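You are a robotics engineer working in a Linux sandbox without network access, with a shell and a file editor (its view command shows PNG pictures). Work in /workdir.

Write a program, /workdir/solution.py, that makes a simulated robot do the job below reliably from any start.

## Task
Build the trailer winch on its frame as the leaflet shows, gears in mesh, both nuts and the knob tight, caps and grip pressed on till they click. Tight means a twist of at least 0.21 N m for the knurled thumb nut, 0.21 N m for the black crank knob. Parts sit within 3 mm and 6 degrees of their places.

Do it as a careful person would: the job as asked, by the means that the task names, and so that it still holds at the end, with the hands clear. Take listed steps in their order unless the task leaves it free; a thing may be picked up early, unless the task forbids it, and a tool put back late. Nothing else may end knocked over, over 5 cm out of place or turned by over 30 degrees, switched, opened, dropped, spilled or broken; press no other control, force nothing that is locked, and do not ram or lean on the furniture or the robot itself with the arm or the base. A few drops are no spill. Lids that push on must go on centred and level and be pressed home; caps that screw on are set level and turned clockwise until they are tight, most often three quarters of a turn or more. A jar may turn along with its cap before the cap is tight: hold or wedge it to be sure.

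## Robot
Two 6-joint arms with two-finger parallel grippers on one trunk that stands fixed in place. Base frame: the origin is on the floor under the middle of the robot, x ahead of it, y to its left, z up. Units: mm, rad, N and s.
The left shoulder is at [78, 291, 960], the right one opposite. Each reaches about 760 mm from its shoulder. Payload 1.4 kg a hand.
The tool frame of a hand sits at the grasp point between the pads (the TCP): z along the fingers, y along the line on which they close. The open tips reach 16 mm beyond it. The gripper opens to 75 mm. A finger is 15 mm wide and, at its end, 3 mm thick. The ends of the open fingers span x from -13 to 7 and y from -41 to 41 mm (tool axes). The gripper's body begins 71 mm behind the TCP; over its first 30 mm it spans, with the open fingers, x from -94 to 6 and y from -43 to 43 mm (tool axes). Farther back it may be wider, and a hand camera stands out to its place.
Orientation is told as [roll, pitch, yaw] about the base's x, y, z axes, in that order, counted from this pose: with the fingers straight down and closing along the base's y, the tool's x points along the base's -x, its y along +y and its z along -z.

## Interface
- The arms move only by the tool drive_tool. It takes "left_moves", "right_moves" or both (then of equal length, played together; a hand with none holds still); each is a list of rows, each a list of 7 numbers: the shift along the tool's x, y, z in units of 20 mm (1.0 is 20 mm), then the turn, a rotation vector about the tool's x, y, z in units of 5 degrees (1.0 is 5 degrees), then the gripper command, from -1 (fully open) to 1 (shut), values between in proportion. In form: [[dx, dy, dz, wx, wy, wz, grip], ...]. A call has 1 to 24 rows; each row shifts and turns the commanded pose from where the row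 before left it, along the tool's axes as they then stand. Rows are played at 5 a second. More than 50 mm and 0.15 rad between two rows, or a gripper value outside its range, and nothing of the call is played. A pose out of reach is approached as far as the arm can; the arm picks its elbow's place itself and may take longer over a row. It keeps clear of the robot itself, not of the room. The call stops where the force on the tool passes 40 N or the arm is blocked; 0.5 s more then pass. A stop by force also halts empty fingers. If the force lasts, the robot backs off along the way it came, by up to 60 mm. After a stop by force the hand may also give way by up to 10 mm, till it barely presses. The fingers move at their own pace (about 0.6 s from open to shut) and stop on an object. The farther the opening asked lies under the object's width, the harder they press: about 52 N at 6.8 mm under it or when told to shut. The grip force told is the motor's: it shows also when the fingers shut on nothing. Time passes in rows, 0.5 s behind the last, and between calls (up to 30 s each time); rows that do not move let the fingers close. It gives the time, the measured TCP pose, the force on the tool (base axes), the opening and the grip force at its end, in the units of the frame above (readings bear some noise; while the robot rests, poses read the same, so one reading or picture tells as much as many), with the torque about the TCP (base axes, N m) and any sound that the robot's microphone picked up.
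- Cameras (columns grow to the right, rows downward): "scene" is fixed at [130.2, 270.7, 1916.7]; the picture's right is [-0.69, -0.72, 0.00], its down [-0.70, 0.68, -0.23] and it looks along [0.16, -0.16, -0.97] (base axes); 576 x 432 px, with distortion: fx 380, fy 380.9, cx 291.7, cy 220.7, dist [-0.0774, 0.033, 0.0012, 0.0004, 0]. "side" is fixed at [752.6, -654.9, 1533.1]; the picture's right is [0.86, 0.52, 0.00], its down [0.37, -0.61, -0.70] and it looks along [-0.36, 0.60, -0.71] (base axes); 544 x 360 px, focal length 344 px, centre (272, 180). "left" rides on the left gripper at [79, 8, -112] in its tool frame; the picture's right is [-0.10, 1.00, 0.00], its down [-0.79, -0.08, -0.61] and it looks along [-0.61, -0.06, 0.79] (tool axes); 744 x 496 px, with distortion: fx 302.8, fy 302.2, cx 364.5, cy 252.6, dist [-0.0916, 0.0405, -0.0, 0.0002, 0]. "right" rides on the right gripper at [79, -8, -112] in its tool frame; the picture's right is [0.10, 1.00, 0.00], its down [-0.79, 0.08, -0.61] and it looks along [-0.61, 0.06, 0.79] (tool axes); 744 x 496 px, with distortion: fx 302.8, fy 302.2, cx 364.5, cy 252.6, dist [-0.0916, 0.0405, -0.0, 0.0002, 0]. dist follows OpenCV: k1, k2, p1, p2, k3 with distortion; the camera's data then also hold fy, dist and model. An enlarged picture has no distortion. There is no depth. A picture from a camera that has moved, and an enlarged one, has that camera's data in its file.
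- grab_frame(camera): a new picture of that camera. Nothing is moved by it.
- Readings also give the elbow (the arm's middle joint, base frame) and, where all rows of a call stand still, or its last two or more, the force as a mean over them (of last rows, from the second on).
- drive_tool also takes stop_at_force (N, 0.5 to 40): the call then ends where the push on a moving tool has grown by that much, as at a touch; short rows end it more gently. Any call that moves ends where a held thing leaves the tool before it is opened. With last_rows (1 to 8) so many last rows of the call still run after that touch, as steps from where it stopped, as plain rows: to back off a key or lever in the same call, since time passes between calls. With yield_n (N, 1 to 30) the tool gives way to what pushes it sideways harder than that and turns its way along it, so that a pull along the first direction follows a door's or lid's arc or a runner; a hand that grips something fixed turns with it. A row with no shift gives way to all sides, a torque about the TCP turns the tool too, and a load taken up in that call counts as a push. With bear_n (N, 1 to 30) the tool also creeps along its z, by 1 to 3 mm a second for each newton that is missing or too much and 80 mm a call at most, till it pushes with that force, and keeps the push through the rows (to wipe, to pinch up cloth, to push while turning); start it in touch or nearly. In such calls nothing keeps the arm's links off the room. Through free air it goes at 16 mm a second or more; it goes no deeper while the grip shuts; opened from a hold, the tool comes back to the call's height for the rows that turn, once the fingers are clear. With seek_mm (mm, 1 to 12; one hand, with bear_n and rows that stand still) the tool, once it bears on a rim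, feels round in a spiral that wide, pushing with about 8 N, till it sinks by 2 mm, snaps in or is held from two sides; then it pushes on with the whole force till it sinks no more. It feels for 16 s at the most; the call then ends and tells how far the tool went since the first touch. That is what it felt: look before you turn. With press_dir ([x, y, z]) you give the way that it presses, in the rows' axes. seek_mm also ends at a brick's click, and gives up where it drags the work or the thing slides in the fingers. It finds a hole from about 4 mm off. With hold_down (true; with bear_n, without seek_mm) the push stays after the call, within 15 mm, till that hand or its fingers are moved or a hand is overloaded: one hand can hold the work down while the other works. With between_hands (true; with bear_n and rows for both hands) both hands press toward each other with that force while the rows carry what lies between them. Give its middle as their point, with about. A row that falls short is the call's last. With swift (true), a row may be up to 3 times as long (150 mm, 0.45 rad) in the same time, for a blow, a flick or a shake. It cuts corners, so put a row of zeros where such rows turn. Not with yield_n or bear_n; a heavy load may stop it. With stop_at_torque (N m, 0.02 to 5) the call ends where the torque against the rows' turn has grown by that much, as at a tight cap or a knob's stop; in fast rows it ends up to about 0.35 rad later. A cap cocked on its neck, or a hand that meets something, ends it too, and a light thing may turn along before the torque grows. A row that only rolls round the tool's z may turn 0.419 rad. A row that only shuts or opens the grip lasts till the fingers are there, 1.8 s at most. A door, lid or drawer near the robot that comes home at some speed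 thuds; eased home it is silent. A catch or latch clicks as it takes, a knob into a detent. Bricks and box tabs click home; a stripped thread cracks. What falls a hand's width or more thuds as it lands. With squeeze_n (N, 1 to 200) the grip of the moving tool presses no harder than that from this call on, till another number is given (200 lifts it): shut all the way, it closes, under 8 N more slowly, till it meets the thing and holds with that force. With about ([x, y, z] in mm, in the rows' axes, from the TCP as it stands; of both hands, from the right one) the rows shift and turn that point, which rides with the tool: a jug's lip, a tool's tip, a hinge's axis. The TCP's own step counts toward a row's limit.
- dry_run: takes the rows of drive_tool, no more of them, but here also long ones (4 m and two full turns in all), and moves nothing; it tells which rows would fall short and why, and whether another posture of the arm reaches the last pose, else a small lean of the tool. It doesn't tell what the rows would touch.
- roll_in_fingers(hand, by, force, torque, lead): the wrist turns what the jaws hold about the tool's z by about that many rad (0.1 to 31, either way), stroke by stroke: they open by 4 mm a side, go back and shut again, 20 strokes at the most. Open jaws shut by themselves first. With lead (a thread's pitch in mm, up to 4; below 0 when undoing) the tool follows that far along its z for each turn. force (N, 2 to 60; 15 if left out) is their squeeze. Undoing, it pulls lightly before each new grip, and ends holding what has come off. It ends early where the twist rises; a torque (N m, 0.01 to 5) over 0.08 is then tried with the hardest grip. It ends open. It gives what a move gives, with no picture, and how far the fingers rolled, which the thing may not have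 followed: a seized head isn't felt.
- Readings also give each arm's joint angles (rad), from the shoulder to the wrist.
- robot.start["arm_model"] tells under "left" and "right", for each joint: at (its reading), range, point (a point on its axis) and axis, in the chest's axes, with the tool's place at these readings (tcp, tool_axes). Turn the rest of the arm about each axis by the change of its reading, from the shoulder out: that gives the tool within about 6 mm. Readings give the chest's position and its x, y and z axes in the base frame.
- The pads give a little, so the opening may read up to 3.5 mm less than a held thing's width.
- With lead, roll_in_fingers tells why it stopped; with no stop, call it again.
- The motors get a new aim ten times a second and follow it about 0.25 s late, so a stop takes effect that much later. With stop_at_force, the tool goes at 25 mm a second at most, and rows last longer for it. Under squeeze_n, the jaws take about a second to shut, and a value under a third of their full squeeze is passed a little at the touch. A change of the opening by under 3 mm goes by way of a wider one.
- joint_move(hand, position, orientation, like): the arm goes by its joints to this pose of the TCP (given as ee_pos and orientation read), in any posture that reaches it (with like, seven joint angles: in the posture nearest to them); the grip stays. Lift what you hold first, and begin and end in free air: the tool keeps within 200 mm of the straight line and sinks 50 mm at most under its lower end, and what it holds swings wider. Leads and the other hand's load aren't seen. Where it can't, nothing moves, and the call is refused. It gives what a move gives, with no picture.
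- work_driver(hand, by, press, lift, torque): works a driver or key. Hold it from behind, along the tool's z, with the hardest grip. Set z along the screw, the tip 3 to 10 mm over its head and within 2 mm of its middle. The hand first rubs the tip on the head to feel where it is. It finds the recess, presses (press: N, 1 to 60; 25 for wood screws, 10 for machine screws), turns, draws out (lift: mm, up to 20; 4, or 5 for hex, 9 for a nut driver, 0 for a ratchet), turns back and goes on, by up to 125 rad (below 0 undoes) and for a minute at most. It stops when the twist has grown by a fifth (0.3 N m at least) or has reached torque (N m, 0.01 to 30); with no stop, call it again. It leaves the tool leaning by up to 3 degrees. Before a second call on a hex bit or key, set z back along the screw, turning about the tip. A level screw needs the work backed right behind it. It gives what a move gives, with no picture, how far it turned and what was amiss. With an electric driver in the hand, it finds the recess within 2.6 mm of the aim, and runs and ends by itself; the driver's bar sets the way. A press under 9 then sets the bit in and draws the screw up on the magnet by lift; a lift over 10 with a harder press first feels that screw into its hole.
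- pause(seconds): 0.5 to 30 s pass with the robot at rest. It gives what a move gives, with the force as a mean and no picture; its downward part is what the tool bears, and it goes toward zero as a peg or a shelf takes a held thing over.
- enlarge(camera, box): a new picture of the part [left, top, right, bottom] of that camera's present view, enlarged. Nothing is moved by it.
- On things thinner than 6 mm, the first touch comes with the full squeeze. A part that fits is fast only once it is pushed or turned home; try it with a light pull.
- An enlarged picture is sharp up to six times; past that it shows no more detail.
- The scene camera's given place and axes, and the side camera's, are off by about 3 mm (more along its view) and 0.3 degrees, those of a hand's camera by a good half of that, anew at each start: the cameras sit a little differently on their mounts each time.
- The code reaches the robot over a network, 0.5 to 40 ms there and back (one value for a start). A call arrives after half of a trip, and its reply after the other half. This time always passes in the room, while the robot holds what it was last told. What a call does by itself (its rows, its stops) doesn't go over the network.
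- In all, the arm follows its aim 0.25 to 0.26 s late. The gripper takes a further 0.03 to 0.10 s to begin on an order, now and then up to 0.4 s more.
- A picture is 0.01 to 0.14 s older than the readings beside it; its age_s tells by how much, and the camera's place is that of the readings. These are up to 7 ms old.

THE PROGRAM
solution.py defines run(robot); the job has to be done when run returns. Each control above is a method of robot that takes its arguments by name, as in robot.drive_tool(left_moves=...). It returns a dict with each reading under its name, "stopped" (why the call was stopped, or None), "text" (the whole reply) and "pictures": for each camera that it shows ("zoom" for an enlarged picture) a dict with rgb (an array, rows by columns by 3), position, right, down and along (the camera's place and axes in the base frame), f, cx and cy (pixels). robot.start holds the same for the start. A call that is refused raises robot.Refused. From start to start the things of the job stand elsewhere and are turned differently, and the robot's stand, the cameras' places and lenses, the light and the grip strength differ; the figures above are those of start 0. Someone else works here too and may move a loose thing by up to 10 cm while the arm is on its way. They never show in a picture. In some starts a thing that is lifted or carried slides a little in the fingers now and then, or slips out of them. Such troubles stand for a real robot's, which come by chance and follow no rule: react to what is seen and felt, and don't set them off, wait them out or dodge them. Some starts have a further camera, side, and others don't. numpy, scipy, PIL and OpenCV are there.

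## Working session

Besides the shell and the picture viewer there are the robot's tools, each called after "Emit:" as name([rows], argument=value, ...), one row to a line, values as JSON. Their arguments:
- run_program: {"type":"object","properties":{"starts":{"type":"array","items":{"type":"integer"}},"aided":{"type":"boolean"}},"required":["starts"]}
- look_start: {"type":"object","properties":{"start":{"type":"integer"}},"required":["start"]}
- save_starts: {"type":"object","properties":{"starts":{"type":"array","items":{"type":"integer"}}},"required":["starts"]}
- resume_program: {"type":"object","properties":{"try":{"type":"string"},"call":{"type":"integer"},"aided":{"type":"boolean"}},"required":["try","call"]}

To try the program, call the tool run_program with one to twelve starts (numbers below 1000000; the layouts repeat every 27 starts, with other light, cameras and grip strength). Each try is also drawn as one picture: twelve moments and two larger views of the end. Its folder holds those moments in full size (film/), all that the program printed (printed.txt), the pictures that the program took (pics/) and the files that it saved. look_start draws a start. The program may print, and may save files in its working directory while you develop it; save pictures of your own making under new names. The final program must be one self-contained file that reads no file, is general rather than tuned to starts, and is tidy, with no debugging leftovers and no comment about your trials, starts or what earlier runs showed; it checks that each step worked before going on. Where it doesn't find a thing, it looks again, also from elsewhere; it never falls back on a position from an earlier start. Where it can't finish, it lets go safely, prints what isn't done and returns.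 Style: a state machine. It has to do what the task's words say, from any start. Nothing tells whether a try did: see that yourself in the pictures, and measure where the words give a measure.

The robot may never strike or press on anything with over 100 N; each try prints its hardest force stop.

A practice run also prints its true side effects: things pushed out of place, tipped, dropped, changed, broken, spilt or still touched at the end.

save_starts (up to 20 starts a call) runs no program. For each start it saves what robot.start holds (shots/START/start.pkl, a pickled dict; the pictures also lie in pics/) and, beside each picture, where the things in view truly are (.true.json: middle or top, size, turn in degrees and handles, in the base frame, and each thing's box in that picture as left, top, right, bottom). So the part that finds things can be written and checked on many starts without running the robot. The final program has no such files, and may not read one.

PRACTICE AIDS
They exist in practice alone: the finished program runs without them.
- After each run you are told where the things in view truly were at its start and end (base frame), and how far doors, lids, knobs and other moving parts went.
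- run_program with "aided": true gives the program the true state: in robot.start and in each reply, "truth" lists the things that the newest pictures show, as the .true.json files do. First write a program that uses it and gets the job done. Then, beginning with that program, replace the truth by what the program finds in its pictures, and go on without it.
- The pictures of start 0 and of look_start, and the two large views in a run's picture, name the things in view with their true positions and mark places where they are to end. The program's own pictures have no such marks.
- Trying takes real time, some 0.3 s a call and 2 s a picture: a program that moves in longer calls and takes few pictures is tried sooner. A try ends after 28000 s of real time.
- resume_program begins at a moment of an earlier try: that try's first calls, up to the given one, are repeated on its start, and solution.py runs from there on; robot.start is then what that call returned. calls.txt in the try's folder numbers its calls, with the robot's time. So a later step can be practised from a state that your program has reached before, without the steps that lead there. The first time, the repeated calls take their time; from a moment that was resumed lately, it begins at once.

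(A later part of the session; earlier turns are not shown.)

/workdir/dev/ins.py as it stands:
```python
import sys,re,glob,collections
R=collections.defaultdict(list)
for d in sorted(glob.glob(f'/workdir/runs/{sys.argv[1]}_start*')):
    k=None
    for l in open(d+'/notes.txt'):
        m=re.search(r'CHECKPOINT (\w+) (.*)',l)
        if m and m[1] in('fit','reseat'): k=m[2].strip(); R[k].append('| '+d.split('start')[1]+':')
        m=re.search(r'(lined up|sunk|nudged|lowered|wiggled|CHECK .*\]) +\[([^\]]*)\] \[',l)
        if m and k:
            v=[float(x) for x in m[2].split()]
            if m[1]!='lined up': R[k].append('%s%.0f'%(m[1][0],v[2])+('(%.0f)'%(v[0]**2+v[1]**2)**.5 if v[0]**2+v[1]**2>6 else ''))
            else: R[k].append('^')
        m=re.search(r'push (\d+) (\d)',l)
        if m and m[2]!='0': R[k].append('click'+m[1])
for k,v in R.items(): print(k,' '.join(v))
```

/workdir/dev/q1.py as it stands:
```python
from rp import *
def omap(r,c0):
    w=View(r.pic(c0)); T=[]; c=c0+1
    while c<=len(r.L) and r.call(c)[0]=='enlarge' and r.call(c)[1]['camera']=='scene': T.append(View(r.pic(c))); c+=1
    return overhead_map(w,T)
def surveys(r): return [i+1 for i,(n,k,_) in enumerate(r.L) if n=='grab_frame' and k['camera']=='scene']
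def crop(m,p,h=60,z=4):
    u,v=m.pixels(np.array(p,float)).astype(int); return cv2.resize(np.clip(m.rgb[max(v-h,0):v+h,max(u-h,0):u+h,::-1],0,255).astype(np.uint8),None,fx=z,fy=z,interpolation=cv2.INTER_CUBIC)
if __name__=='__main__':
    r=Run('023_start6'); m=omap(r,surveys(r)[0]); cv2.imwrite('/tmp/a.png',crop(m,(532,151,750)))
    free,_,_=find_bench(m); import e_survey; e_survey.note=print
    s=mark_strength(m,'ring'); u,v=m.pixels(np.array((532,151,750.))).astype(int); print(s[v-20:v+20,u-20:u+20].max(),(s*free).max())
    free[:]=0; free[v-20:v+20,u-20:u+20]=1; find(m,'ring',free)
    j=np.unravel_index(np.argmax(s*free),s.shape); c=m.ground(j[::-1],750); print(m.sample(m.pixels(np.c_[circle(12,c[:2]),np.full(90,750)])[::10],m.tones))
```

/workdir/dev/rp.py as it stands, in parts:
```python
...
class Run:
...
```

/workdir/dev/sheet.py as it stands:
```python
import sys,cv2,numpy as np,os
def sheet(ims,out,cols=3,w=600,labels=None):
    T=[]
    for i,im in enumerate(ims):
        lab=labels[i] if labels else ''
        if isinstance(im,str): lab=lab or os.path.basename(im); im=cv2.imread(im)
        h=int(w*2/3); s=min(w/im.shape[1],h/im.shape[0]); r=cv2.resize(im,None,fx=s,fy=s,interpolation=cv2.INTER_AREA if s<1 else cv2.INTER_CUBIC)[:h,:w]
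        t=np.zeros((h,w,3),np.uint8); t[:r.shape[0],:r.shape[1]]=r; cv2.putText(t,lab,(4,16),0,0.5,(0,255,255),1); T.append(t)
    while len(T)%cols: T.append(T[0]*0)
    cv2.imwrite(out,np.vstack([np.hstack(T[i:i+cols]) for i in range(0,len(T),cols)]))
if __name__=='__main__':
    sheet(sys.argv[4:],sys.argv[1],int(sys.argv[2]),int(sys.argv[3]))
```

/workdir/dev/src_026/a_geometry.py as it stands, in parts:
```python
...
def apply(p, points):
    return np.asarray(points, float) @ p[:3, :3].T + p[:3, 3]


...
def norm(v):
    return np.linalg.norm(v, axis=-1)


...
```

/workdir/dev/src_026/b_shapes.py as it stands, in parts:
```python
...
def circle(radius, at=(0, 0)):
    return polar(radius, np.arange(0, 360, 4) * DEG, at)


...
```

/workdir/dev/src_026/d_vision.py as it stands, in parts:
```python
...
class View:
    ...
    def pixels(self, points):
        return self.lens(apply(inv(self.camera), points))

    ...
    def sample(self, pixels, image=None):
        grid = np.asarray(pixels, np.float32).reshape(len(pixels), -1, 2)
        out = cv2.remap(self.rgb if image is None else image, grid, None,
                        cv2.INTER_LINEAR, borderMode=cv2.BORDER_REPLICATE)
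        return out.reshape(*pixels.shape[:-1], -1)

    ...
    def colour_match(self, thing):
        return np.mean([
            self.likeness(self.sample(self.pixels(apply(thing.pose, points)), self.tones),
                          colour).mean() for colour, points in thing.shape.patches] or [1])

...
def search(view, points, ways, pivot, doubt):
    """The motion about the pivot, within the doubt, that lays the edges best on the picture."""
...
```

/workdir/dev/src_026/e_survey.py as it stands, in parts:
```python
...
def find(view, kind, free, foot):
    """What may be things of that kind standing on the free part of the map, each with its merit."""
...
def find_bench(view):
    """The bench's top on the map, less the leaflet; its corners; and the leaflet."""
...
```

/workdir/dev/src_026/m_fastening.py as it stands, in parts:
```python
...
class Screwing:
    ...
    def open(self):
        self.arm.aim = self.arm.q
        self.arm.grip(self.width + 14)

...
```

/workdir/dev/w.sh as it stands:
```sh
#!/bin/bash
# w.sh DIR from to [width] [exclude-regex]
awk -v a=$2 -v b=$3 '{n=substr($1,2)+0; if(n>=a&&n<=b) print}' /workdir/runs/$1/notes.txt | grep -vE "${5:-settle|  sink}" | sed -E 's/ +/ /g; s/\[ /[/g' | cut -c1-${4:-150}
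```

```bash
cd /workdir; python3 dev/ins.py 026; cat src/m_fastening.py
```

```text
washer | 10: ^ s77 l70 l9 C0 | 10: ^ s17 n11 l8 C1 | 11: ^ s83 n78 l71 l17 C0 | 11: ^ s13 l4 C0 | 12: ^ s76 l66 l15 C0 | 12: ^ s16 n7 l5 C1 | 13: ^ s81 n74 l70 l15 C1 | 13: ^ s12 l2 C1 | 14: ^ s82 n76 l71 C0 | 14: ^ s14 l4 C1 | 15: ^ s77 l68 l7 C0 | 15: ^ s15 n8 l1 C0 | 16: ^ s80 l70 l15 C0 | 16: ^ s16 n8 l3 C1 | 18: ^ s82 n74 l69 l9 C0 | 18: ^ s13 l2 C0
drum | 10: ^ s79 n78 l72 l4 w1 C-1 | 11: ^ s79 l70 l1 C-1 | 12: ^ s78 l69 l0 C-1 | 13: ^ s78 l71 l0 C-1 | 14: | 14: ^ s79 n79 ^ s79 l70 l1 C-1 | 15: ^ s77 l68 l2 C-1 | 16: ^ s78 l68 l0 C-1 | 18: ^ s78 l70 l1 C-1
cheek | 10: ^ s26 l16 l0 C0 | 11: ^ s26 l15 l0 C0 | 12: ^ s24 l16 l1 C0 | 13: ^ s25 l17 l1 C1 | 14: ^ s27 l17 l1 C0 | 15: ^ s25 l16 l0 C0 | 16: ^ s26 l18 l1 C1 | 18: ^ s28 n25 l19 l2 C0
shaft | 10: ^ s12 n5 l0 C-0 | 11: ^ s10 l0 C-0 | 12: ^ s11 l-0 C-0 | 13: ^ s13 n7 l-0 C-0 | 14: ^ s14 n7 l2 C-1 | 15: ^ s12 l0 C-1 | 16: ^ s12 l1 C0 | 18: ^ s14 n7 l0 C-0
ring | 10: ^ s99(3) l91(3) l84(7) w84(7) w84(7) w71 l10 C0 | 11: ^ s101 n90(7) ^ s98 l92 l72 l24 C0 | 12: ^ s98 l89 l70 l22 C0 | 13: ^ s99 l87 l71 l17 C0 | 14: ^ s100 l91 l83(8) w84(7) w84(7) w84(8) ^ s100 l89 l73 l24 C0 | 15: ^ s96 l88 l72 l24 C-0 | 16: ^ s98 l89 l72 l18 C0 | 18: ^ s98 l91 l70 l16 C1
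pawl | 10: ^ s16 n13 l1 C-0 | 11: ^ s16 n12 l7 C-1 | 12: ^ s12 l-0 C-1 | 13: ^ s10 l-1 C-0 | 14: ^ s18 n16 l1 C-1 | 15: ^ s18 n18 l18(11) w19(11) w18(10) w19(10) ^ s13 l-1 C-1 | 16: ^ s14 l-0 C-1 | 18: ^ s13 l5 C-1
yellow cap | 10: ^ s4 l1 click10 C-1 | 11: ^ s6 n0 l0 click15 C-1 | 12: ^ s6 n1 l-0 click15 C-1 | 13: ^ s6 n1 l1 click10 C-1 | 14: ^ s3 l0 click10 C-1 | 15: ^ s2 l0 click15 C-1 | 16: ^ s6 n1 l1 click15 C-1 | 18: ^ s5 n0 l0 click15 C-1
tube | 10: ^ s80 l72 l2 C-1 | 10: ^ s77 l72 l3 C-0 | 11: ^ s81 l72 l0 C-1 | 11: ^ s82 l76 l-0 C-1 | 12: ^ s78 l70 l-1 C-0 | 12: ^ s83 n72 l1 C-1 | 13: ^ s80 l70 l1 C-0 | 13: ^ s82 l71 l2 C-1 | 14: ^ s81 l72 l-0 C-1 | 14: ^ s82 n77 l73 l0 C-0 | 15: ^ s80 l71 l0 C-0 | 15: ^ s81 l74 l-0 C-1 | 16: ^ s82 l71 l-0 C-0 | 16: ^ s83 n77(5) l71 l1 C-0 | 18: ^ s82 n75 l69 l-0 C-1 | 18: ^ s82 n71 l-0 C-1
plate | 10: ^ s12 n7 l0 C0 | 11: ^ s12 l0 C0 | 12: ^ s11 l0 C0 | 13: ^ s12 n4 l0 C0 | 14: ^ s11 l1 C0 | 15: ^ s9 l1 C0 | 16: ^ s10 l0 C0 | 18: ^ s6 l5 w5 w5 w5 l0 C0
bush | 10: ^ s39 l31 l7 C0 | 11: ^ s39 l37 l35(5) w36(4) w36(4) w36(4) l33(4) w34(4) w34(4) w34(4) l34(4) w35(4) w36(4) w35(4) C0 | 12: ^ s40 l30 l12 l0 C0 | 13: ^ s39 l30 l11 l1 C0 | 14: ^ s41 l32 l13 l2 C1 | 15: ^ s39 l33 l24(7) w25(6) w25(6) w25(7) l23(7) w24(8) w23(8) w10 l2 C0 | 16: ^ s41 l33 l23(7) w14(5) l13 l3 w4(4) w3 C-0 | 18: ^ s40 l30 l7 C0
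nut | 10: ^ s7 n7 C8 | 10: ^ s8 n7 C8 | 12: ^ s8 n7 C8 | 12: ^ s8 n7 C8 | 13: ^ s7 n7 C7 | 13: ^ s7 n7 C8 | 14: ^ s7 n6 C8 | 14: ^ s8 n7 C8 | 15: ^ s7 n7 C7 | 15: ^ s7 n7 C8 | 16: ^ s10(2) n7 C8 | 16: ^ s7 n7 C8 | 18: ^ s8 n8 C7 | 18: ^ s7 n8 C8
blue cap | 10: ^ s8 n2 l1 click15 C0 | 11: ^ s8 n2 l1 click15 C0 | 12: ^ s6 l2 click15 C0 | 13: ^ s8 n1 l2 click15 C0 | 14: ^ s5 l1 click10 C0 | 15: ^ s7 n1 l1 click15 C0 | 16: ^ s8 n1 l1 click15 C0 | 18: ^ s8 n0 l1 C0
crank | 10: ^ s13 l1 C-0 | 11: | 11: | 11: ^ s22 n22 | 11: | 11: | 11: | 12: ^ s16 l0 C0 | 13: ^ s16 l0 C-1 | 14: ^ s16 l4 w2 C0 | 15: ^ s12 l4 w-0 C3 | 15: l6 w-1 C-0 | 16: | 16: ^ s15 l1 C-1 | 18: ^ s16 l0 C-1
knob | 10: ^ s9 n10 ^ s7 n7 C7 | 12: ^ s10 n10 C0 | 13: ^ s7 n6 C7 | 14: ^ s9(3) n9(3) ^ s7 n6 C7 | 15: ^ s7 n7 C8 | 16: ^ s6 n7 C7 | 18: ^ s9 n9 ^ s7 n7 C7
grip | 10: ^ s43 n44 ^ s38 n35 l26 l5 click10 C0 | 12: ^ s42 n42 ^ s37 n31(4) l24 l1 C1 | 13: ^ s36 l26 l0 click5 C1 | 14: ^ s41 n42 ^ s38 n33(3) l24 l2 click10 C0 | 15: ^ s41(3) n40 l29 l10(6) w9(6) w2(3) click5 C1 | 16: ^ s35 l27 l1 click5 C1 | 18: ^ s39 n33(3) l28 l1 click10 C1
from l_skills import *

# --------------------------------------------------------------- fastening

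PITCH = 1.25
TIGHT = 0.5    # N m as read, which includes the joints' friction
STROKE_STEP = 8 * DEG
STROKE_TIPS = (0, 0, 5)


def plan_press(scene, thing):
    """The arm and the tool pose that press on the thing's top with the least give in the wrist."""
    top = apply(thing.pose, UP * thing.shape.height)
    things, options = neighbours(scene, top, thing), []
    for arm, heading, tilt in itertools.product(scene.arms, range(0, 360, 10), range(0, 36, 4)):
        tool = tool_at(top, heading * DEG, tilt * DEG)
        tool = shifted(tool, (top - apply(tool, (min(1 + tilt, 6), 0, 16))) * (1, 1, 0))
        cost = strain(arm, tool, raised(tool, 15))
        if cost < np.inf:
            levers = jacobian(arm.frames(arm.solve(tool)), top)[2, 3:]
            options.append((cost + crowding(room_for(raised(tool, -5), 0, things)) + norm(levers) / 20, arm, tool))
    if not options:
        raise Stopped("out of reach")
    return min(options, key=lambda option: option[0])[1:]


def press(scene, thing):
    """Presses on the thing with shut fingers; tells whether it clicked."""
    arm, tool = plan_press(scene, thing)
    on_top = inv(thing.pose) @ tool
    reach_over(scene, arm, tool, 22)
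    scene.look_at(arm, thing)
    top = apply(thing.pose, UP * thing.shape.height)
    tool = shifted(tool, top - apply(tool @ inv(on_top), UP * thing.shape.height))
    arm.opening, arm.squeeze, tip = 0, SQUEEZE, apply(inv(tool), top)
    arm.slide(raised(tool, 7), 4)
    arm.settle(tool, tip, above=6, within=1.0)
    arm.sink(arm.at[2] - tool[2, 3] + 1, 5)
    clicked = push_till_click(arm, raised(tool, -2), tip, (8, 14, 20, 26, 32))
    arm.slide(raised(arm.pose, 25))
    arm.grip(45)
    return clicked


def plan_stroke(scene, arm, step, thing, keep_off=None):
    """The longest clockwise run of tool poses, on the seated part, through which the arm can turn it."""
    hold, seat = HOLDS[thing.kind][0], seat_of(scene, step)
    things, best, merit = neighbours(scene, seat[:3, 3], thing), [], -np.inf
    ahead = bearing(seat[:3, 3] - arm.foot[:3, 3]) - yaw_of(seat)

    def fits(tool):
        ends = seat @ tool, raised(seat @ tool, step.depth)
        return (strain(arm, *ends) < 1.5 and room_for(ends[0], hold.width + 12, things) > 3.5
                and (keep_off is None or gap_between(swept(arm, map(arm.solve, ends)), keep_off) > ARMS_APART))

    for tilt in range(-5, 41, 5):
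        tools = [tool_at(STROKE_TIPS, ahead - k * STROKE_STEP, tilt * DEG) for k in range(-11, 12)]
        for good, run in itertools.groupby(tools, fits):
            run = list(run)
            if good and len(run) - abs(tilt) / 4 > merit:
                best, merit = run, len(run) - abs(tilt) / 4
    return merit, best


def plan_brace(scene, arm, keep_off):
    """A grasp of the crank's pin that leaves the other hand as much room as it can."""
    crank, hold = scene.one("crank"), Hold((*CRANK_PIN, 20), 10)
    things = neighbours(scene, apply(crank.pose, hold.tips), crank)

    def cost(grasp):
        tool = crank.pose @ grasp.tool
        cost = strain(arm, tool, raised(tool, 50))
        if cost == np.inf:
            return cost
        gap = gap_between(swept(arm, [arm.solve(tool)]), keep_off)
        return cost + crowding(room_for(tool, grasp.opening, things)) + 0.3 * grasp.tilt - min(gap, 30) / 8

    grasps = [Grasp(arm, hold, tool_at(hold.tips, heading, tilt))
              for heading in np.arange(90, 271, 15) * DEG for tilt in np.arange(30, 81, 10) * DEG]
    best = min(grasps, key=cost)
    return best if cost(best) < np.inf else None


class Screwing:
    """Runs a nut or the knob down its thread; for the knob, the other hand holds the crank."""

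    def __init__(self, scene, step, thing):
        self.scene, self.step, self.thing = scene, step, thing
        self.width = HOLDS[thing.kind][0].width
        _, self.tools, self.arm, self.brace = max(map(self.plan, scene.arms), key=lambda plan: plan[0])
        if len(self.tools) < 4:
            raise Stopped("no room to turn")
        note("  strokes", self.arm.hand, len(self.tools) * 8 - 8, "tilt", 180 - lean_of(self.tools[0]) / DEG,
             self.brace and self.brace.tilt / DEG)

    def plan(self, arm):
        scene = self.scene
        merit, tools = plan_stroke(scene, arm, self.step, self.thing)
        if self.step.guide != "shaft" or not tools:
            return merit, tools, arm, None
        brace = plan_brace(scene, arm.partner, swept(arm, map(arm.solve, seat_of(scene, self.step) @ tools)))
        if not brace:
            return -np.inf, [], arm, None
        bracing = swept(arm.partner, [arm.partner.solve(scene.one("crank").pose @ brace.tool)])
        return *plan_stroke(scene, arm, self.step, self.thing, bracing), arm, brace

    @property
    def height(self):
        return apply(inv(seat_of(self.scene, self.step)), self.thing.at)[2]

    def place(self, index, above=0.0):
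        centre = seat_of(self.scene, self.step)[:3, 3] + UP * (max(self.height, 0) + above)
        return pose(centre, self.axes) @ self.tools[index]

    def path(self, above=0.0):
        return [self.arm.reach(self.place(index, above)) for index in range(len(self.tools))]

    def get_ready(self):
        scene, arm = self.scene, self.arm
        self.axes = seat_of(scene, self.step)[:3, :3]
        if self.brace:
            crank = scene.one("crank")
            close_on(scene, crank, self.brace, PLAY["crank"])
            crank.local = upright(0, 0, self.step.seat - 10, yaw_of(crank.local) - wrap(yaw_of(crank.local), 60 * DEG))
            self.steady()
        arm.opening = self.width + 14
        arm.anchor()
        route = plan_route(scene, arm, self.path(30)[0])
        if not self.brace:
            make_way(scene, arm.partner, swept(arm, route + self.path()))
        arm.follow(route)
        self.look()
        arm.slide(self.place(0, 4))
        arm.settle(self.place(0), within=2)

    def steady(self):
        """Has the other hand hold the crank level and in its place."""
        if self.brace:
            holder, tool = self.brace.arm, self.scene.one("crank").pose @ self.brace.tool
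            holder.play(holder.line(tool, 5))

    def look(self):
        scene, thing = self.scene, self.thing
        scene.tracker.loosen(thing, spread(0.5, 0.5, 0.7, 0.01, 0.01, 0.01))
        if not scene.look_at(self.arm, thing, spread(1.5, 1.5, 2, 0.03, 0.03, 0.05), thing.kind in PERIODS):
            raise Lost(f"the {thing.kind} is not on its thread")
        note("  height %.2f" % self.height)

    def pinch(self, squeeze):
        self.arm.aim = self.arm.q
        self.arm.grip(0, squeeze)
        if abs(self.arm.width + 1 - self.width) > 4.5:
            raise Lost(f"the fingers missed the {self.thing.kind}")

    def open(self):
        self.arm.aim = self.arm.q
        self.arm.grip(self.width + 14)

    def twist(self):
        """The torque with which the part resists, in N m."""
        arm = self.arm
        return arm.torque[2] + np.cross(arm.at - self.thing.at, arm.force)[2] / 1000

    def stroke(self):
        """Turns the part through one stroke; tells whether it came up against its seat."""
        arm, path = self.arm, self.path()
        start = arm.at - self.place(0)[:3, 3]  # DEV
        self.pinch(22)
        try:
            arm.follow(path[1:], stop_at_torque=0.15)
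            seated = self.twist() > 0.25
        except Stopped:
            seated = True
        note("  stroke", seated, "twist %.2f" % self.twist(), arm.force, arm.width, start, arm.at - self.place(-1)[:3, 3])
        self.open()
        if not seated:
            self.thing.correct(np.r_[-UP * PITCH * (len(path) - 1) * STROKE_STEP / (2 * np.pi), 0, 0, 0])
        return seated

    def go_back(self, index, looking):
        arm, path = self.arm, self.path(0.5)
        arm.anchor()
        now = np.argmin(norm(np.array(path) - arm.q))
        arm.follow([path[k] for k in np.linspace(now, index, abs(now - index) + 1).astype(int)])
        if looking:
            self.look()
        arm.settle(self.place(index), within=2.8)

    def tighten(self):
        """Twists the part with a firm grip, a little at a time; tells whether it is tight."""
        arm, index = self.arm, max(len(self.tools) // 2 - 4, 0)
        self.steady()
        self.go_back(index, looking=True)
        seated = self.height < 5
        self.pinch(45)
        start, centre, lag, gone, firm = arm.pose, self.thing.at.copy(), 5 * DEG, 0.0, 0
        room = min(len(self.tools) - 1 - index, 9) * STROKE_STEP
        while gone + lag < room and lag < 12 * DEG and firm < 2:
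            arm.play([arm.reach(turned(start, centre, rz(-gone - lag)))] * 2)
            gained = -rotvec(arm.pose @ inv(start))[2] - gone
            firm += self.twist() >= TIGHT
            gone, lag = gone + gained, lag + DEG * (gained < 1.5 * DEG and self.twist() < TIGHT)
            note("  twist %.2f gone %.1f lag %.1f" % (self.twist(), gone / DEG, lag / DEG), arm.torque, arm.force, arm.width,
                 arm.partner.force, arm.partner.at)
        self.open()
        return firm == 2 and seated

    def run_down(self):
        """Tells whether the part is tight on its seat."""
        stroke, trials = (len(self.tools) - 1) * STROKE_STEP, 0
        for count in range(1, int(11 * 2 * np.pi / stroke)):
            if self.stroke():
                trials += 1
                if self.tighten():
                    return True
                if trials > 8:
                    break
            self.go_back(0, looking=count % 3 == 0)
        return False

    def leave(self):
        self.arm.slide(raised(self.arm.pose, 40))
        if self.brace:
            holder, crank = self.brace.arm, self.scene.one("crank")
            make_way(self.scene, self.arm, swept(holder, [holder.q, holder.reach(raised(holder.pose, 50))]))
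            holder.shiver(holder.reach(crank.pose @ self.brace.tool), 6)
            holder.aim = holder.q
            holder.grip(self.brace.opening + 10)
            holder.slide(raised(holder.pose, 50))
            self.scene.tracker.loosen(crank, PLAY["crank"] / 4)
            watch(self.scene, holder, crank, PLAY["crank"])
```

```bash
cd /workdir/dev; cat > r7.py <<'EOF'
from q1 import *
import e_survey
rows=[]
for n in['026_start11','026_start16','026_start12','026_start14']:
    r=Run(n); m=omap(r,surveys(r)[0]); free,_,_=find_bench(m); row=[]
    F=find(m,'bush',free,740)[:3]
    for merit,t in F:
        f=free*0; u,v=m.pixels(t.at+12*UP).astype(int); f[v-8:v+8,u-8:u+8]=1
        nm,nt=find(m,'nut',f,740)[0]; bm,bt=find(m,'bush',f,740)[0]
        tones=m.sample(m.pixels(apply(t.pose,np.c_[circle(10.2),np.full(90,12.6)])),m.tones)
        print(n,t.at.round(),'%.2f bush %.2f nut %.2f'%(merit,bm,nm),np.median(tones,0),m.colour_match(bt),m.colour_match(nt))
        row.append(crop(m,t.at+12*UP,36,4))
    rows.append(np.vstack(row))
cv2.imwrite('/workdir/view/r7a.png',np.hstack(rows))
EOF
python3 r7.py; cd ..; ls runs/026_start12/ov | grep -E "^09[789]|^092"; python3 dev/sheet.py view/k12.png 3 420 runs/026_start12/ov/{0924,0977,0980,0991,0996,0997}*
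```

```text
026_start11 [322. 295. 740.] 0.50 bush 0.50 nut 0.57 [ 0.09 -0.09  0.72] 1.0 1.0
026_start11 [330. 148. 740.] 0.45 bush 0.48 nut 0.56 [ 0.09 -0.07  0.74] 1.0 1.0
026_start11 [333. 367. 740.] 0.23 bush 0.28 nut 0.25 [ 0.11 -0.02  0.63] 1.0 0.77227604
026_start16 [319. 426. 740.] 0.60 bush 0.60 nut 0.47 [0.27 0.31 0.54] 0.93059 1.0
026_start16 [587.  16. 740.] 0.53 bush 0.58 nut 0.61 [0.11 0.38 0.86] 1.0 1.0
026_start16 [597. -54. 740.] 0.46 bush 0.54 nut 0.58 [0.14 0.41 0.83] 1.0 1.0
026_start12 [377. 263. 740.] 0.65 bush 0.65 nut 0.52 [0.11 0.13 0.66] 1.0 1.0
026_start12 [433. -16. 740.] 0.38 bush 0.50 nut 0.59 [0.07 0.22 0.63] 1.0 1.0
026_start12 [656. 496. 740.] 0.33 bush 0.43 nut 0.34 [0.25 0.38 0.13] 0.98332065 1.0
026_start14 [370. 246. 740.] 0.62 bush 0.62 nut 0.48 [0.26 0.28 0.48] 0.9667628 0.9595181
026_start14 [608. 632. 740.] 0.38 bush 0.47 nut 0.32 [0.25 0.38 0.1 ] 0.97822326 1.0
026_start14 [ 569. -120.  740.] 0.38 bush 0.48 nut 0.52 [0.25 0.38 0.13] 0.9872516 1.0
0923_crank.jpg
0924_crank.jpg
0927_knob.jpg
0977_knob.jpg
0980_knob.jpg
0981_knob.jpg
0991_knob.jpg
0992_knob.jpg
0996_knob.jpg
0997_knob.jpg
```

View /workdir/view/r7a.png

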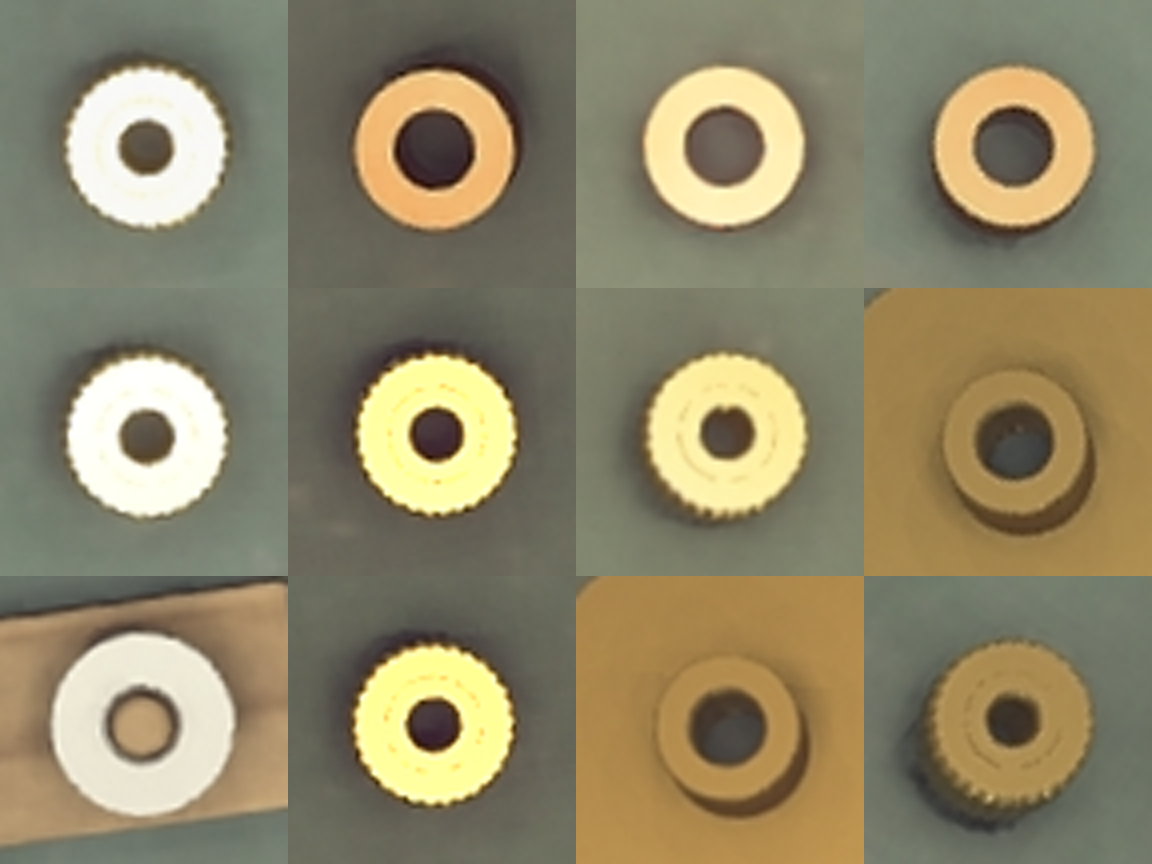

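View /workdir/view/k12.png

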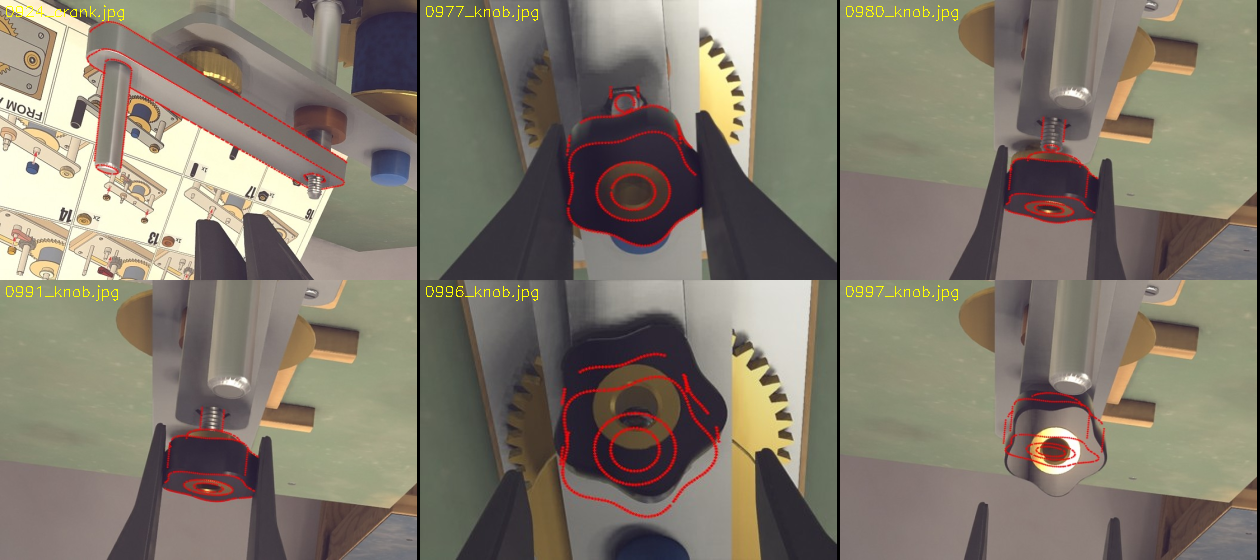

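```bash
cd /workdir; dev/w.sh 026_start10 910 945 150 "settle|  sink|find" | head -22; echo; dev/w.sh 026_start16 950 957 150; dev/w.sh 026_start16 996 1022 150 "fit .|TRUTH"; echo; dev/w.sh 026_start12 959 964 150 "fit ."; echo;  dev/w.sh 026_start13 76 79 150
```

```text
[910 1634] CHECKPOINT inspect blue cap
[912 1635] fit ['blue cap'] 154 sup 0.48 odd 2.7 [0.69 0.74 -0.24 0.17 0.02 -0.05] 
[912 1635] fit ['blue cap'] 154 sup 0.48 odd 1.4 [0.62 0.73 -0.43 0.17 1.29 -1.07] wide
[913 1635] fit ['blue cap'] 138 sup 0.44 odd 0.6 [-0.06 -0.15 1.08 -0.53 0.04 -0.04] 
[913 1635] fit ['blue cap'] 138 sup 0.45 odd 0.7 [-0.22 -0.14 1.02 -0.27 3.5 -1.19] wide
[913 1635] CHECK blue cap[np.True_, np.True_] [0.1 0.42 0.41 -0.14 0.2 0. ] [-0.2 -0.5 -1.3] 31.6
[913 1635] CHECKPOINT tick_off blue cap
[913 1635] CHECKPOINT choose crank
[913 1635] CHECKPOINT fetch crank
[913 1635] plan crank take 0.1 put 0.3 direct 0.4
[913 1635] -> right tilt 20 cost 0.4 True heading 82 90 [437.58 -220.84 740.05] [475.4 -26.91 858.38]
[913 1635] route right [-4. -4. -4. 2. 19. 40.]
[916 1642] fit ['crank'] 456 sup 0.09 odd 0.9 [-0.45 -0.01 -0.06 -0.05 0.13 -0.21] 
[916 1642] fit ['crank'] 456 sup 0.11 odd 5.3 [-3.19 5.27 3.31 0.02 -0.05 0.03] wide
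[916 1642] TRUTH crank err [-2.57 -56.24 0.06] yaw -0.4 [432.0, -220.0, 765.0] [740.0, 790.0] lean 0.0
[917 1642] fit ['crank'] 463 sup 0.09 odd 0.9 [-0.44 0.02 -0.04 -0.04 0.13 -0.2 ] 
[917 1642] fit ['crank'] 463 sup 0.21 odd 39.2 [-3.51 15.84 23.34 0.06 0.03 -0.13] wide
[917 1642] TRUTH crank err [-2.57 -56.24 0.06] yaw -0.4 [432.0, -220.0, 765.0] [740.0, 790.0] lean 0.0
[917 1642] MISHAP Lost('the crank is not in sight') 
[917 1642] CHECKPOINT recover crank
[921 1650] CHECKPOINT survey crank
[921 1650] route left [3. 3. 3. 3. 3. 3. 3. 3. 3. 3.]

[950 1695] CHECKPOINT inspect blue cap
[952 1696] fit ['blue cap'] 119 sup 0.41 odd 1.8 [-0.71 0.4 -0.43 0.21 -0.01 -0. ] 
[952 1696] fit ['blue cap'] 119 sup 0.41 odd 1.2 [-0.73 0.41 -0.55 0.22 0.8 -0.59] wide
[953 1696] fit ['blue cap'] 143 sup 0.36 odd 1.3 [-0.21 -0.18 1.54 -0.67 0.16 0.16] 
[953 1696] fit ['blue cap'] 143 sup 0.36 odd 0.9 [-0.13 -0.19 1.59 -0.99 -1.75 0.82] wide
[953 1696] CHECK blue cap[np.True_, np.True_] [-0.14 -0.28 0.18 -0.08 0.05 0. ] [-0.3 -0.9 -1.5] 31.7
[953 1696] CHECKPOINT tick_off blue cap
[953 1696] CHECKPOINT choose crank
[953 1696] CHECKPOINT fetch crank
[953 1696] plan crank take 0.0 put 0.4 direct 0.5
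[953 1696] -> right tilt 20 cost 0.5 True heading 33 -90 [356.89 -313.73 739.92] [467.84 26.09 858.41]
[953 1696] route right [-8. -8. -6. -4. 9. 40.]
[956 1705] fit ['crank'] 382 sup 0.00 odd 0.0 [0.05 -0.03 0.01 0. 0.01 -0. ] 
[956 1705] fit ['crank'] 382 sup 0.00 odd 0.2 [0.93 -0.84 -0.09 0. -0. 0.08] wide
[956 1705] TRUTH crank err [37.07 71.44 -0.08] yaw 6.6 [367.0, -355.0, 765.0] [740.0, 790.0] lean 0.0
[957 1705] fit ['crank'] 384 sup -0.00 odd 0.0 [-0.04 0.01 0.01 -0. -0.01 0.01] 
[957 1705] fit ['crank'] 384 sup 0.08 odd 8.6 [16.84 3.52 1.11 0.18 0.89 -6.99] wide
[957 1705] TRUTH crank err [37.07 71.44 -0.08] yaw 6.6 [367.0, -355.0, 765.0] [740.0, 790.0] lean 0.0
[957 1705] MISHAP Lost('the crank is not in sight') 
[957 1705] CHECKPOINT recover crank
[996 1756] vantage left moves 1.17
[1001 1765] off [405.51 -182.31 9.23 1.3 -3.07 113.23] sd [8.3 9.07 2.05]
[1002 1769] REPLY right hand out of reach, approached as far as the arm can: row 12 (row 12: joint 6 at its end (1 is at the shoulder); short by 19.0 
[1006 1775] off [517.06 -61.7 16.18 -2.63 -0.11 140.94] sd [5.51 8.65 3.85]
[1007 1776] settle [-505.9 211.2 -378.3 512.7 -692. -2954.7] miss 518.6 dz 3.7 [0. 6. -9. 6. 0. -1.]
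[1008 1777] REPLY right hand out of reach, approached as far as the arm can: row 1 (row 1: joint 4 at its end (1 is at the shoulder); short by 11.0 mm
[1009 1778] REPLY right hand out of reach, approached as far as the arm can: row 1 (row 1: joint 4 at its end (1 is at the shoulder); short by 8.0 mm 
[1009 1778] settle [-492.1 248.8 -446.6 569.3 -660.8 -2860.8] miss 503.1 dz 2.0 [-6. 12. -15. 12. -6. -6.]
[1010 1779] REPLY right hand out of reach, approached as far as the arm can: row 2 (row 2: joint 4 at its end (1 is at the shoulder); short by 5.0 mm 
[1010 1779] settle [-491.5 246. -429.5 563.4 -655.3 -2864.3] miss 501.9 dz -0.8 [-11. 17. -20. 18. -12. -12.]
[1010 1779] MISHAP Stopped("something is in the hand's way") 
[1010 1779] CHECKPOINT recover crank
[1012 1782] REPLY right hand out of reach, approached as far as the arm can: row 10 (row 10: joint 6 at its end (1 is at the shoulder); short by 4.0 m
[1013 1783] REPLY right hand out of reach, approached as far as the arm can: row 1 (row 1: joint 6 at its end (1 is at the shoulder); short by 20.0 mm
[1013 1783] route left [13. 13. 13. 13. 13. 13. 13. 13. 13. 13.]
[1015 1790] CHECKPOINT put_back crank
[1016 1791] route right [25.]

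[959 1722] TRUTH knob err [0.89 -0.48 0.17] yaw 0.5 [399.0, 2.0, 748.0] [740.0, 756.0] lean 0.0
[959 1722] settle [-3.5 -2.5 -3.1 17.8 -2.7 6. ] miss 4.3 dz 2.4 [-1. 7. -12. 5. 3. -1.]
[960 1725] settle [2.8 -4.7 4.4 -1.6 -6.8 1.3] miss 0.8 dz 1.1 [0. 5. -10. 4. -0. -1.]
[961 1726] sink 6.1 left 4.4
[962 1727] sink 6.1 left 1.4
[963 1728] sink 6.1 left -1.8
[963 1728] take err [3.92 0.47 1.85]
[964 1730] width 31.7 of 33 [5.61 0.78 2.79]

[78 131] fit ['drum'] 1434 sup 0.00 odd 2.5 [-0.02 -1.24 0.12 0.03 -0.11 -0.02] 
[78 131] fit ['drum'] 1434 sup 0.01 odd 2.0 [1.1 -2.47 -1.93 -0.11 -0.91 1.5 ] wide
[78 131] TRUTH drum err [-38.48 35.93 0.39] yaw -1.1 [609.0, 189.0, 765.0] [740.0, 791.0] lean 0.0
[79 131] fit ['drum'] 1429 sup 0.00 odd 1.5 [0.37 0.08 0.57 -0.01 0.25 -0.16] 
[79 131] fit ['drum'] 1429 sup 0.01 odd 1.7 [-5.11 3.92 4.1 -0.03 0.45 -0.48] wide
[79 131] TRUTH drum err [-38.48 35.93 0.39] yaw -1.1 [609.0, 189.0, 765.0] [740.0, 791.0] lean 0.0
[79 131] MISHAP Lost('the drum is not in sight') 
[79 131] CHECKPOINT recover drum
```

```bash
cd /workdir; for s in 10 13 14 15 16 18; do echo == $s; grep -E "CHECKPOINT (screw|tick_off (nut|knob))|twist .* gone|height" runs/026_start$s/notes.txt | grep -B4 tick_off | sed -E 's/ +/ /g' | cut -c1-60 | tr '\n' '|' | sed 's/\[[0-9]* [0-9]*\] //g; s/\[[^|]*|/|/g; s/--|/\n/g'; echo; done; python3 - <<'EOF'
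import re,glob,numpy as np
E=[]
for f in glob.glob('/workdir/runs/026_*/notes.txt'):
    for l in open(f):
        m=re.search(r'width ([\d.]+) of ([\d.]+) \[([^\]]*)\]',l)
        if m:
            v=np.array(m[3].split(),float)
            if np.linalg.norm(v)>3.2: print(f[18:26],l.strip())
            E.append(v)
print(len(E),np.std(E,0))
EOF
```

```text
== 10
twist 0.44 gone 34.6 lag 6.0 |twist 0.51 gone 36.2 lag 6.0 |twist 0.49 gone 37.6 lag 7.0 |twist 0.55 gone 39.7 lag 7.0 |CHECKPOINT tick_off nut|
twist 0.43 gone 36.8 lag 6.0 |twist 0.46 gone 38.7 lag 6.0 |twist 0.51 gone 40.3 lag 6.0 |twist 0.54 gone 41.6 lag 6.0 |CHECKPOINT tick_off nut|
twist 0.34 gone 53.1 lag 5.0 |twist 0.29 gone 55.2 lag 5.0 |twist 0.51 gone 55.9 lag 5.0 |twist 0.58 gone 56.2 lag 5.0 |CHECKPOINT tick_off knob|
== 13
twist 0.44 gone 16.9 lag 6.0 |twist 0.47 gone 18.6 lag 6.0 |twist 0.52 gone 20.1 lag 6.0 |twist 0.54 gone 21.5 lag 6.0 |CHECKPOINT tick_off nut|
twist 0.38 gone 23.1 lag 6.0 |twist 0.46 gone 25.1 lag 6.0 |twist 0.51 gone 26.8 lag 6.0 |twist 0.52 gone 28.5 lag 6.0 |CHECKPOINT tick_off nut|
twist 0.39 gone 7.2 lag 5.0 |twist 0.45 gone 8.6 lag 6.0 |twist 0.56 gone 10.5 lag 6.0 |twist 0.57 gone 11.8 lag 6.0 |CHECKPOINT tick_off knob|
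== 14
twist 0.40 gone 25.7 lag 6.0 |twist 0.51 gone 27.7 lag 6.0 |twist 0.49 gone 29.5 lag 6.0 |twist 0.53 gone 31.4 lag 6.0 |CHECKPOINT tick_off nut|
twist 0.28 gone 42.0 lag 6.0 |twist 0.18 gone 45.8 lag 6.0 |twist 0.24 gone 49.7 lag 6.0 |twist 0.55 gone 52.8 lag 6.0 |CHECKPOINT tick_off nut|
twist 0.48 gone 19.8 lag 6.0 |twist 0.46 gone 21.9 lag 6.0 |twist 0.54 gone 23.7 lag 6.0 |twist 0.63 gone 25.3 lag 6.0 |CHECKPOINT tick_off knob|
== 15
twist 0.48 gone 26.9 lag 6.0 |twist 0.61 gone 28.5 lag 6.0 |twist 0.46 gone 29.9 lag 7.0 |twist 0.64 gone 32.0 lag 7.0 |CHECKPOINT tick_off nut|
twist 0.41 gone 21.5 lag 6.0 |twist 0.46 gone 23.8 lag 6.0 |twist 0.55 gone 26.3 lag 6.0 |twist 0.57 gone 28.1 lag 6.0 |CHECKPOINT tick_off nut|
twist 0.33 gone 12.1 lag 5.0 |twist 0.52 gone 13.8 lag 5.0 |twist 0.43 gone 14.9 lag 6.0 |twist 0.60 gone 17.0 lag 6.0 |CHECKPOINT tick_off knob|
== 16
twist 0.49 gone 41.4 lag 6.0 |twist 0.49 gone 43.1 lag 6.0 |twist 0.51 gone 44.6 lag 6.0 |twist 0.57 gone 46.0 lag 6.0 |CHECKPOINT tick_off nut|
twist 0.48 gone 30.5 lag 6.0 |twist 0.47 gone 32.4 lag 6.0 |twist 0.51 gone 34.0 lag 6.0 |twist 0.53 gone 35.8 lag 6.0 |CHECKPOINT tick_off nut|
twist 0.43 gone 26.2 lag 6.0 |twist 0.48 gone 28.5 lag 6.0 |twist 0.54 gone 29.6 lag 6.0 |twist 0.67 gone 30.7 lag 6.0 |CHECKPOINT tick_off knob|
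== 18
twist 0.44 gone 19.7 lag 6.0 |twist 0.46 gone 21.8 lag 6.0 |twist 0.52 gone 23.7 lag 6.0 |twist 0.54 gone 25.5 lag 6.0 |CHECKPOINT tick_off nut|
twist 0.43 gone 22.8 lag 5.0 |twist 0.41 gone 24.9 lag 5.0 |twist 0.63 gone 26.9 lag 5.0 |twist 0.51 gone 28.7 lag 5.0 |CHECKPOINT tick_off nut|
twist 0.24 gone 23.0 lag 5.0 |twist 0.41 gone 24.6 lag 5.0 |twist 0.54 gone 25.4 lag 5.0 |twist 0.59 gone 26.1 lag 5.0 |CHECKPOINT tick_off knob|
start15/ [732 1218]   width 29.0 of 30 [-1.84  2.46  1.2 ]
start12/ [316 489]   width 15.0 of 16 [-7.19  0.93 -0.89]
start12/ [433 666]   width 47.6 of 48 [1.19 1.2  2.84]
start12/ [519 798]   width 28.8 of 30 [-2.92  0.49 -1.45]
start12/ [964 1730]   width 31.7 of 33 [5.61 0.78 2.79]
start13/ [118 187]   width 53.3 of 54 [ 3.06 -0.63  1.66]
start13/ [1028 1823]   width 9.4 of 10 [-0.44 -3.69  0.96]
start18/ [47 87]   width 30.0 of 32 [ 3.74 -0.95  2.07]
start14/ [248 369]   width 13.6 of 14 [2.98 1.75 2.7 ]
start10/ [413 669]   width 17.8 of 19 [3.07 0.54 1.68]
start10/ [568 914]   width 28.7 of 30 [3.04 0.88 1.82]
start16/ [301 497]   width 17.2 of 18 [-1.07  3.48 -0.57]
start16/ [594 944]   width 28.1 of 30 [ 2.75  3.4  -2.33]
start11/ [216 347]   width 13.1 of 14 [-4.2  -0.47 -0.68]
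165 [1.5258815  1.04571912 1.04193601]
```

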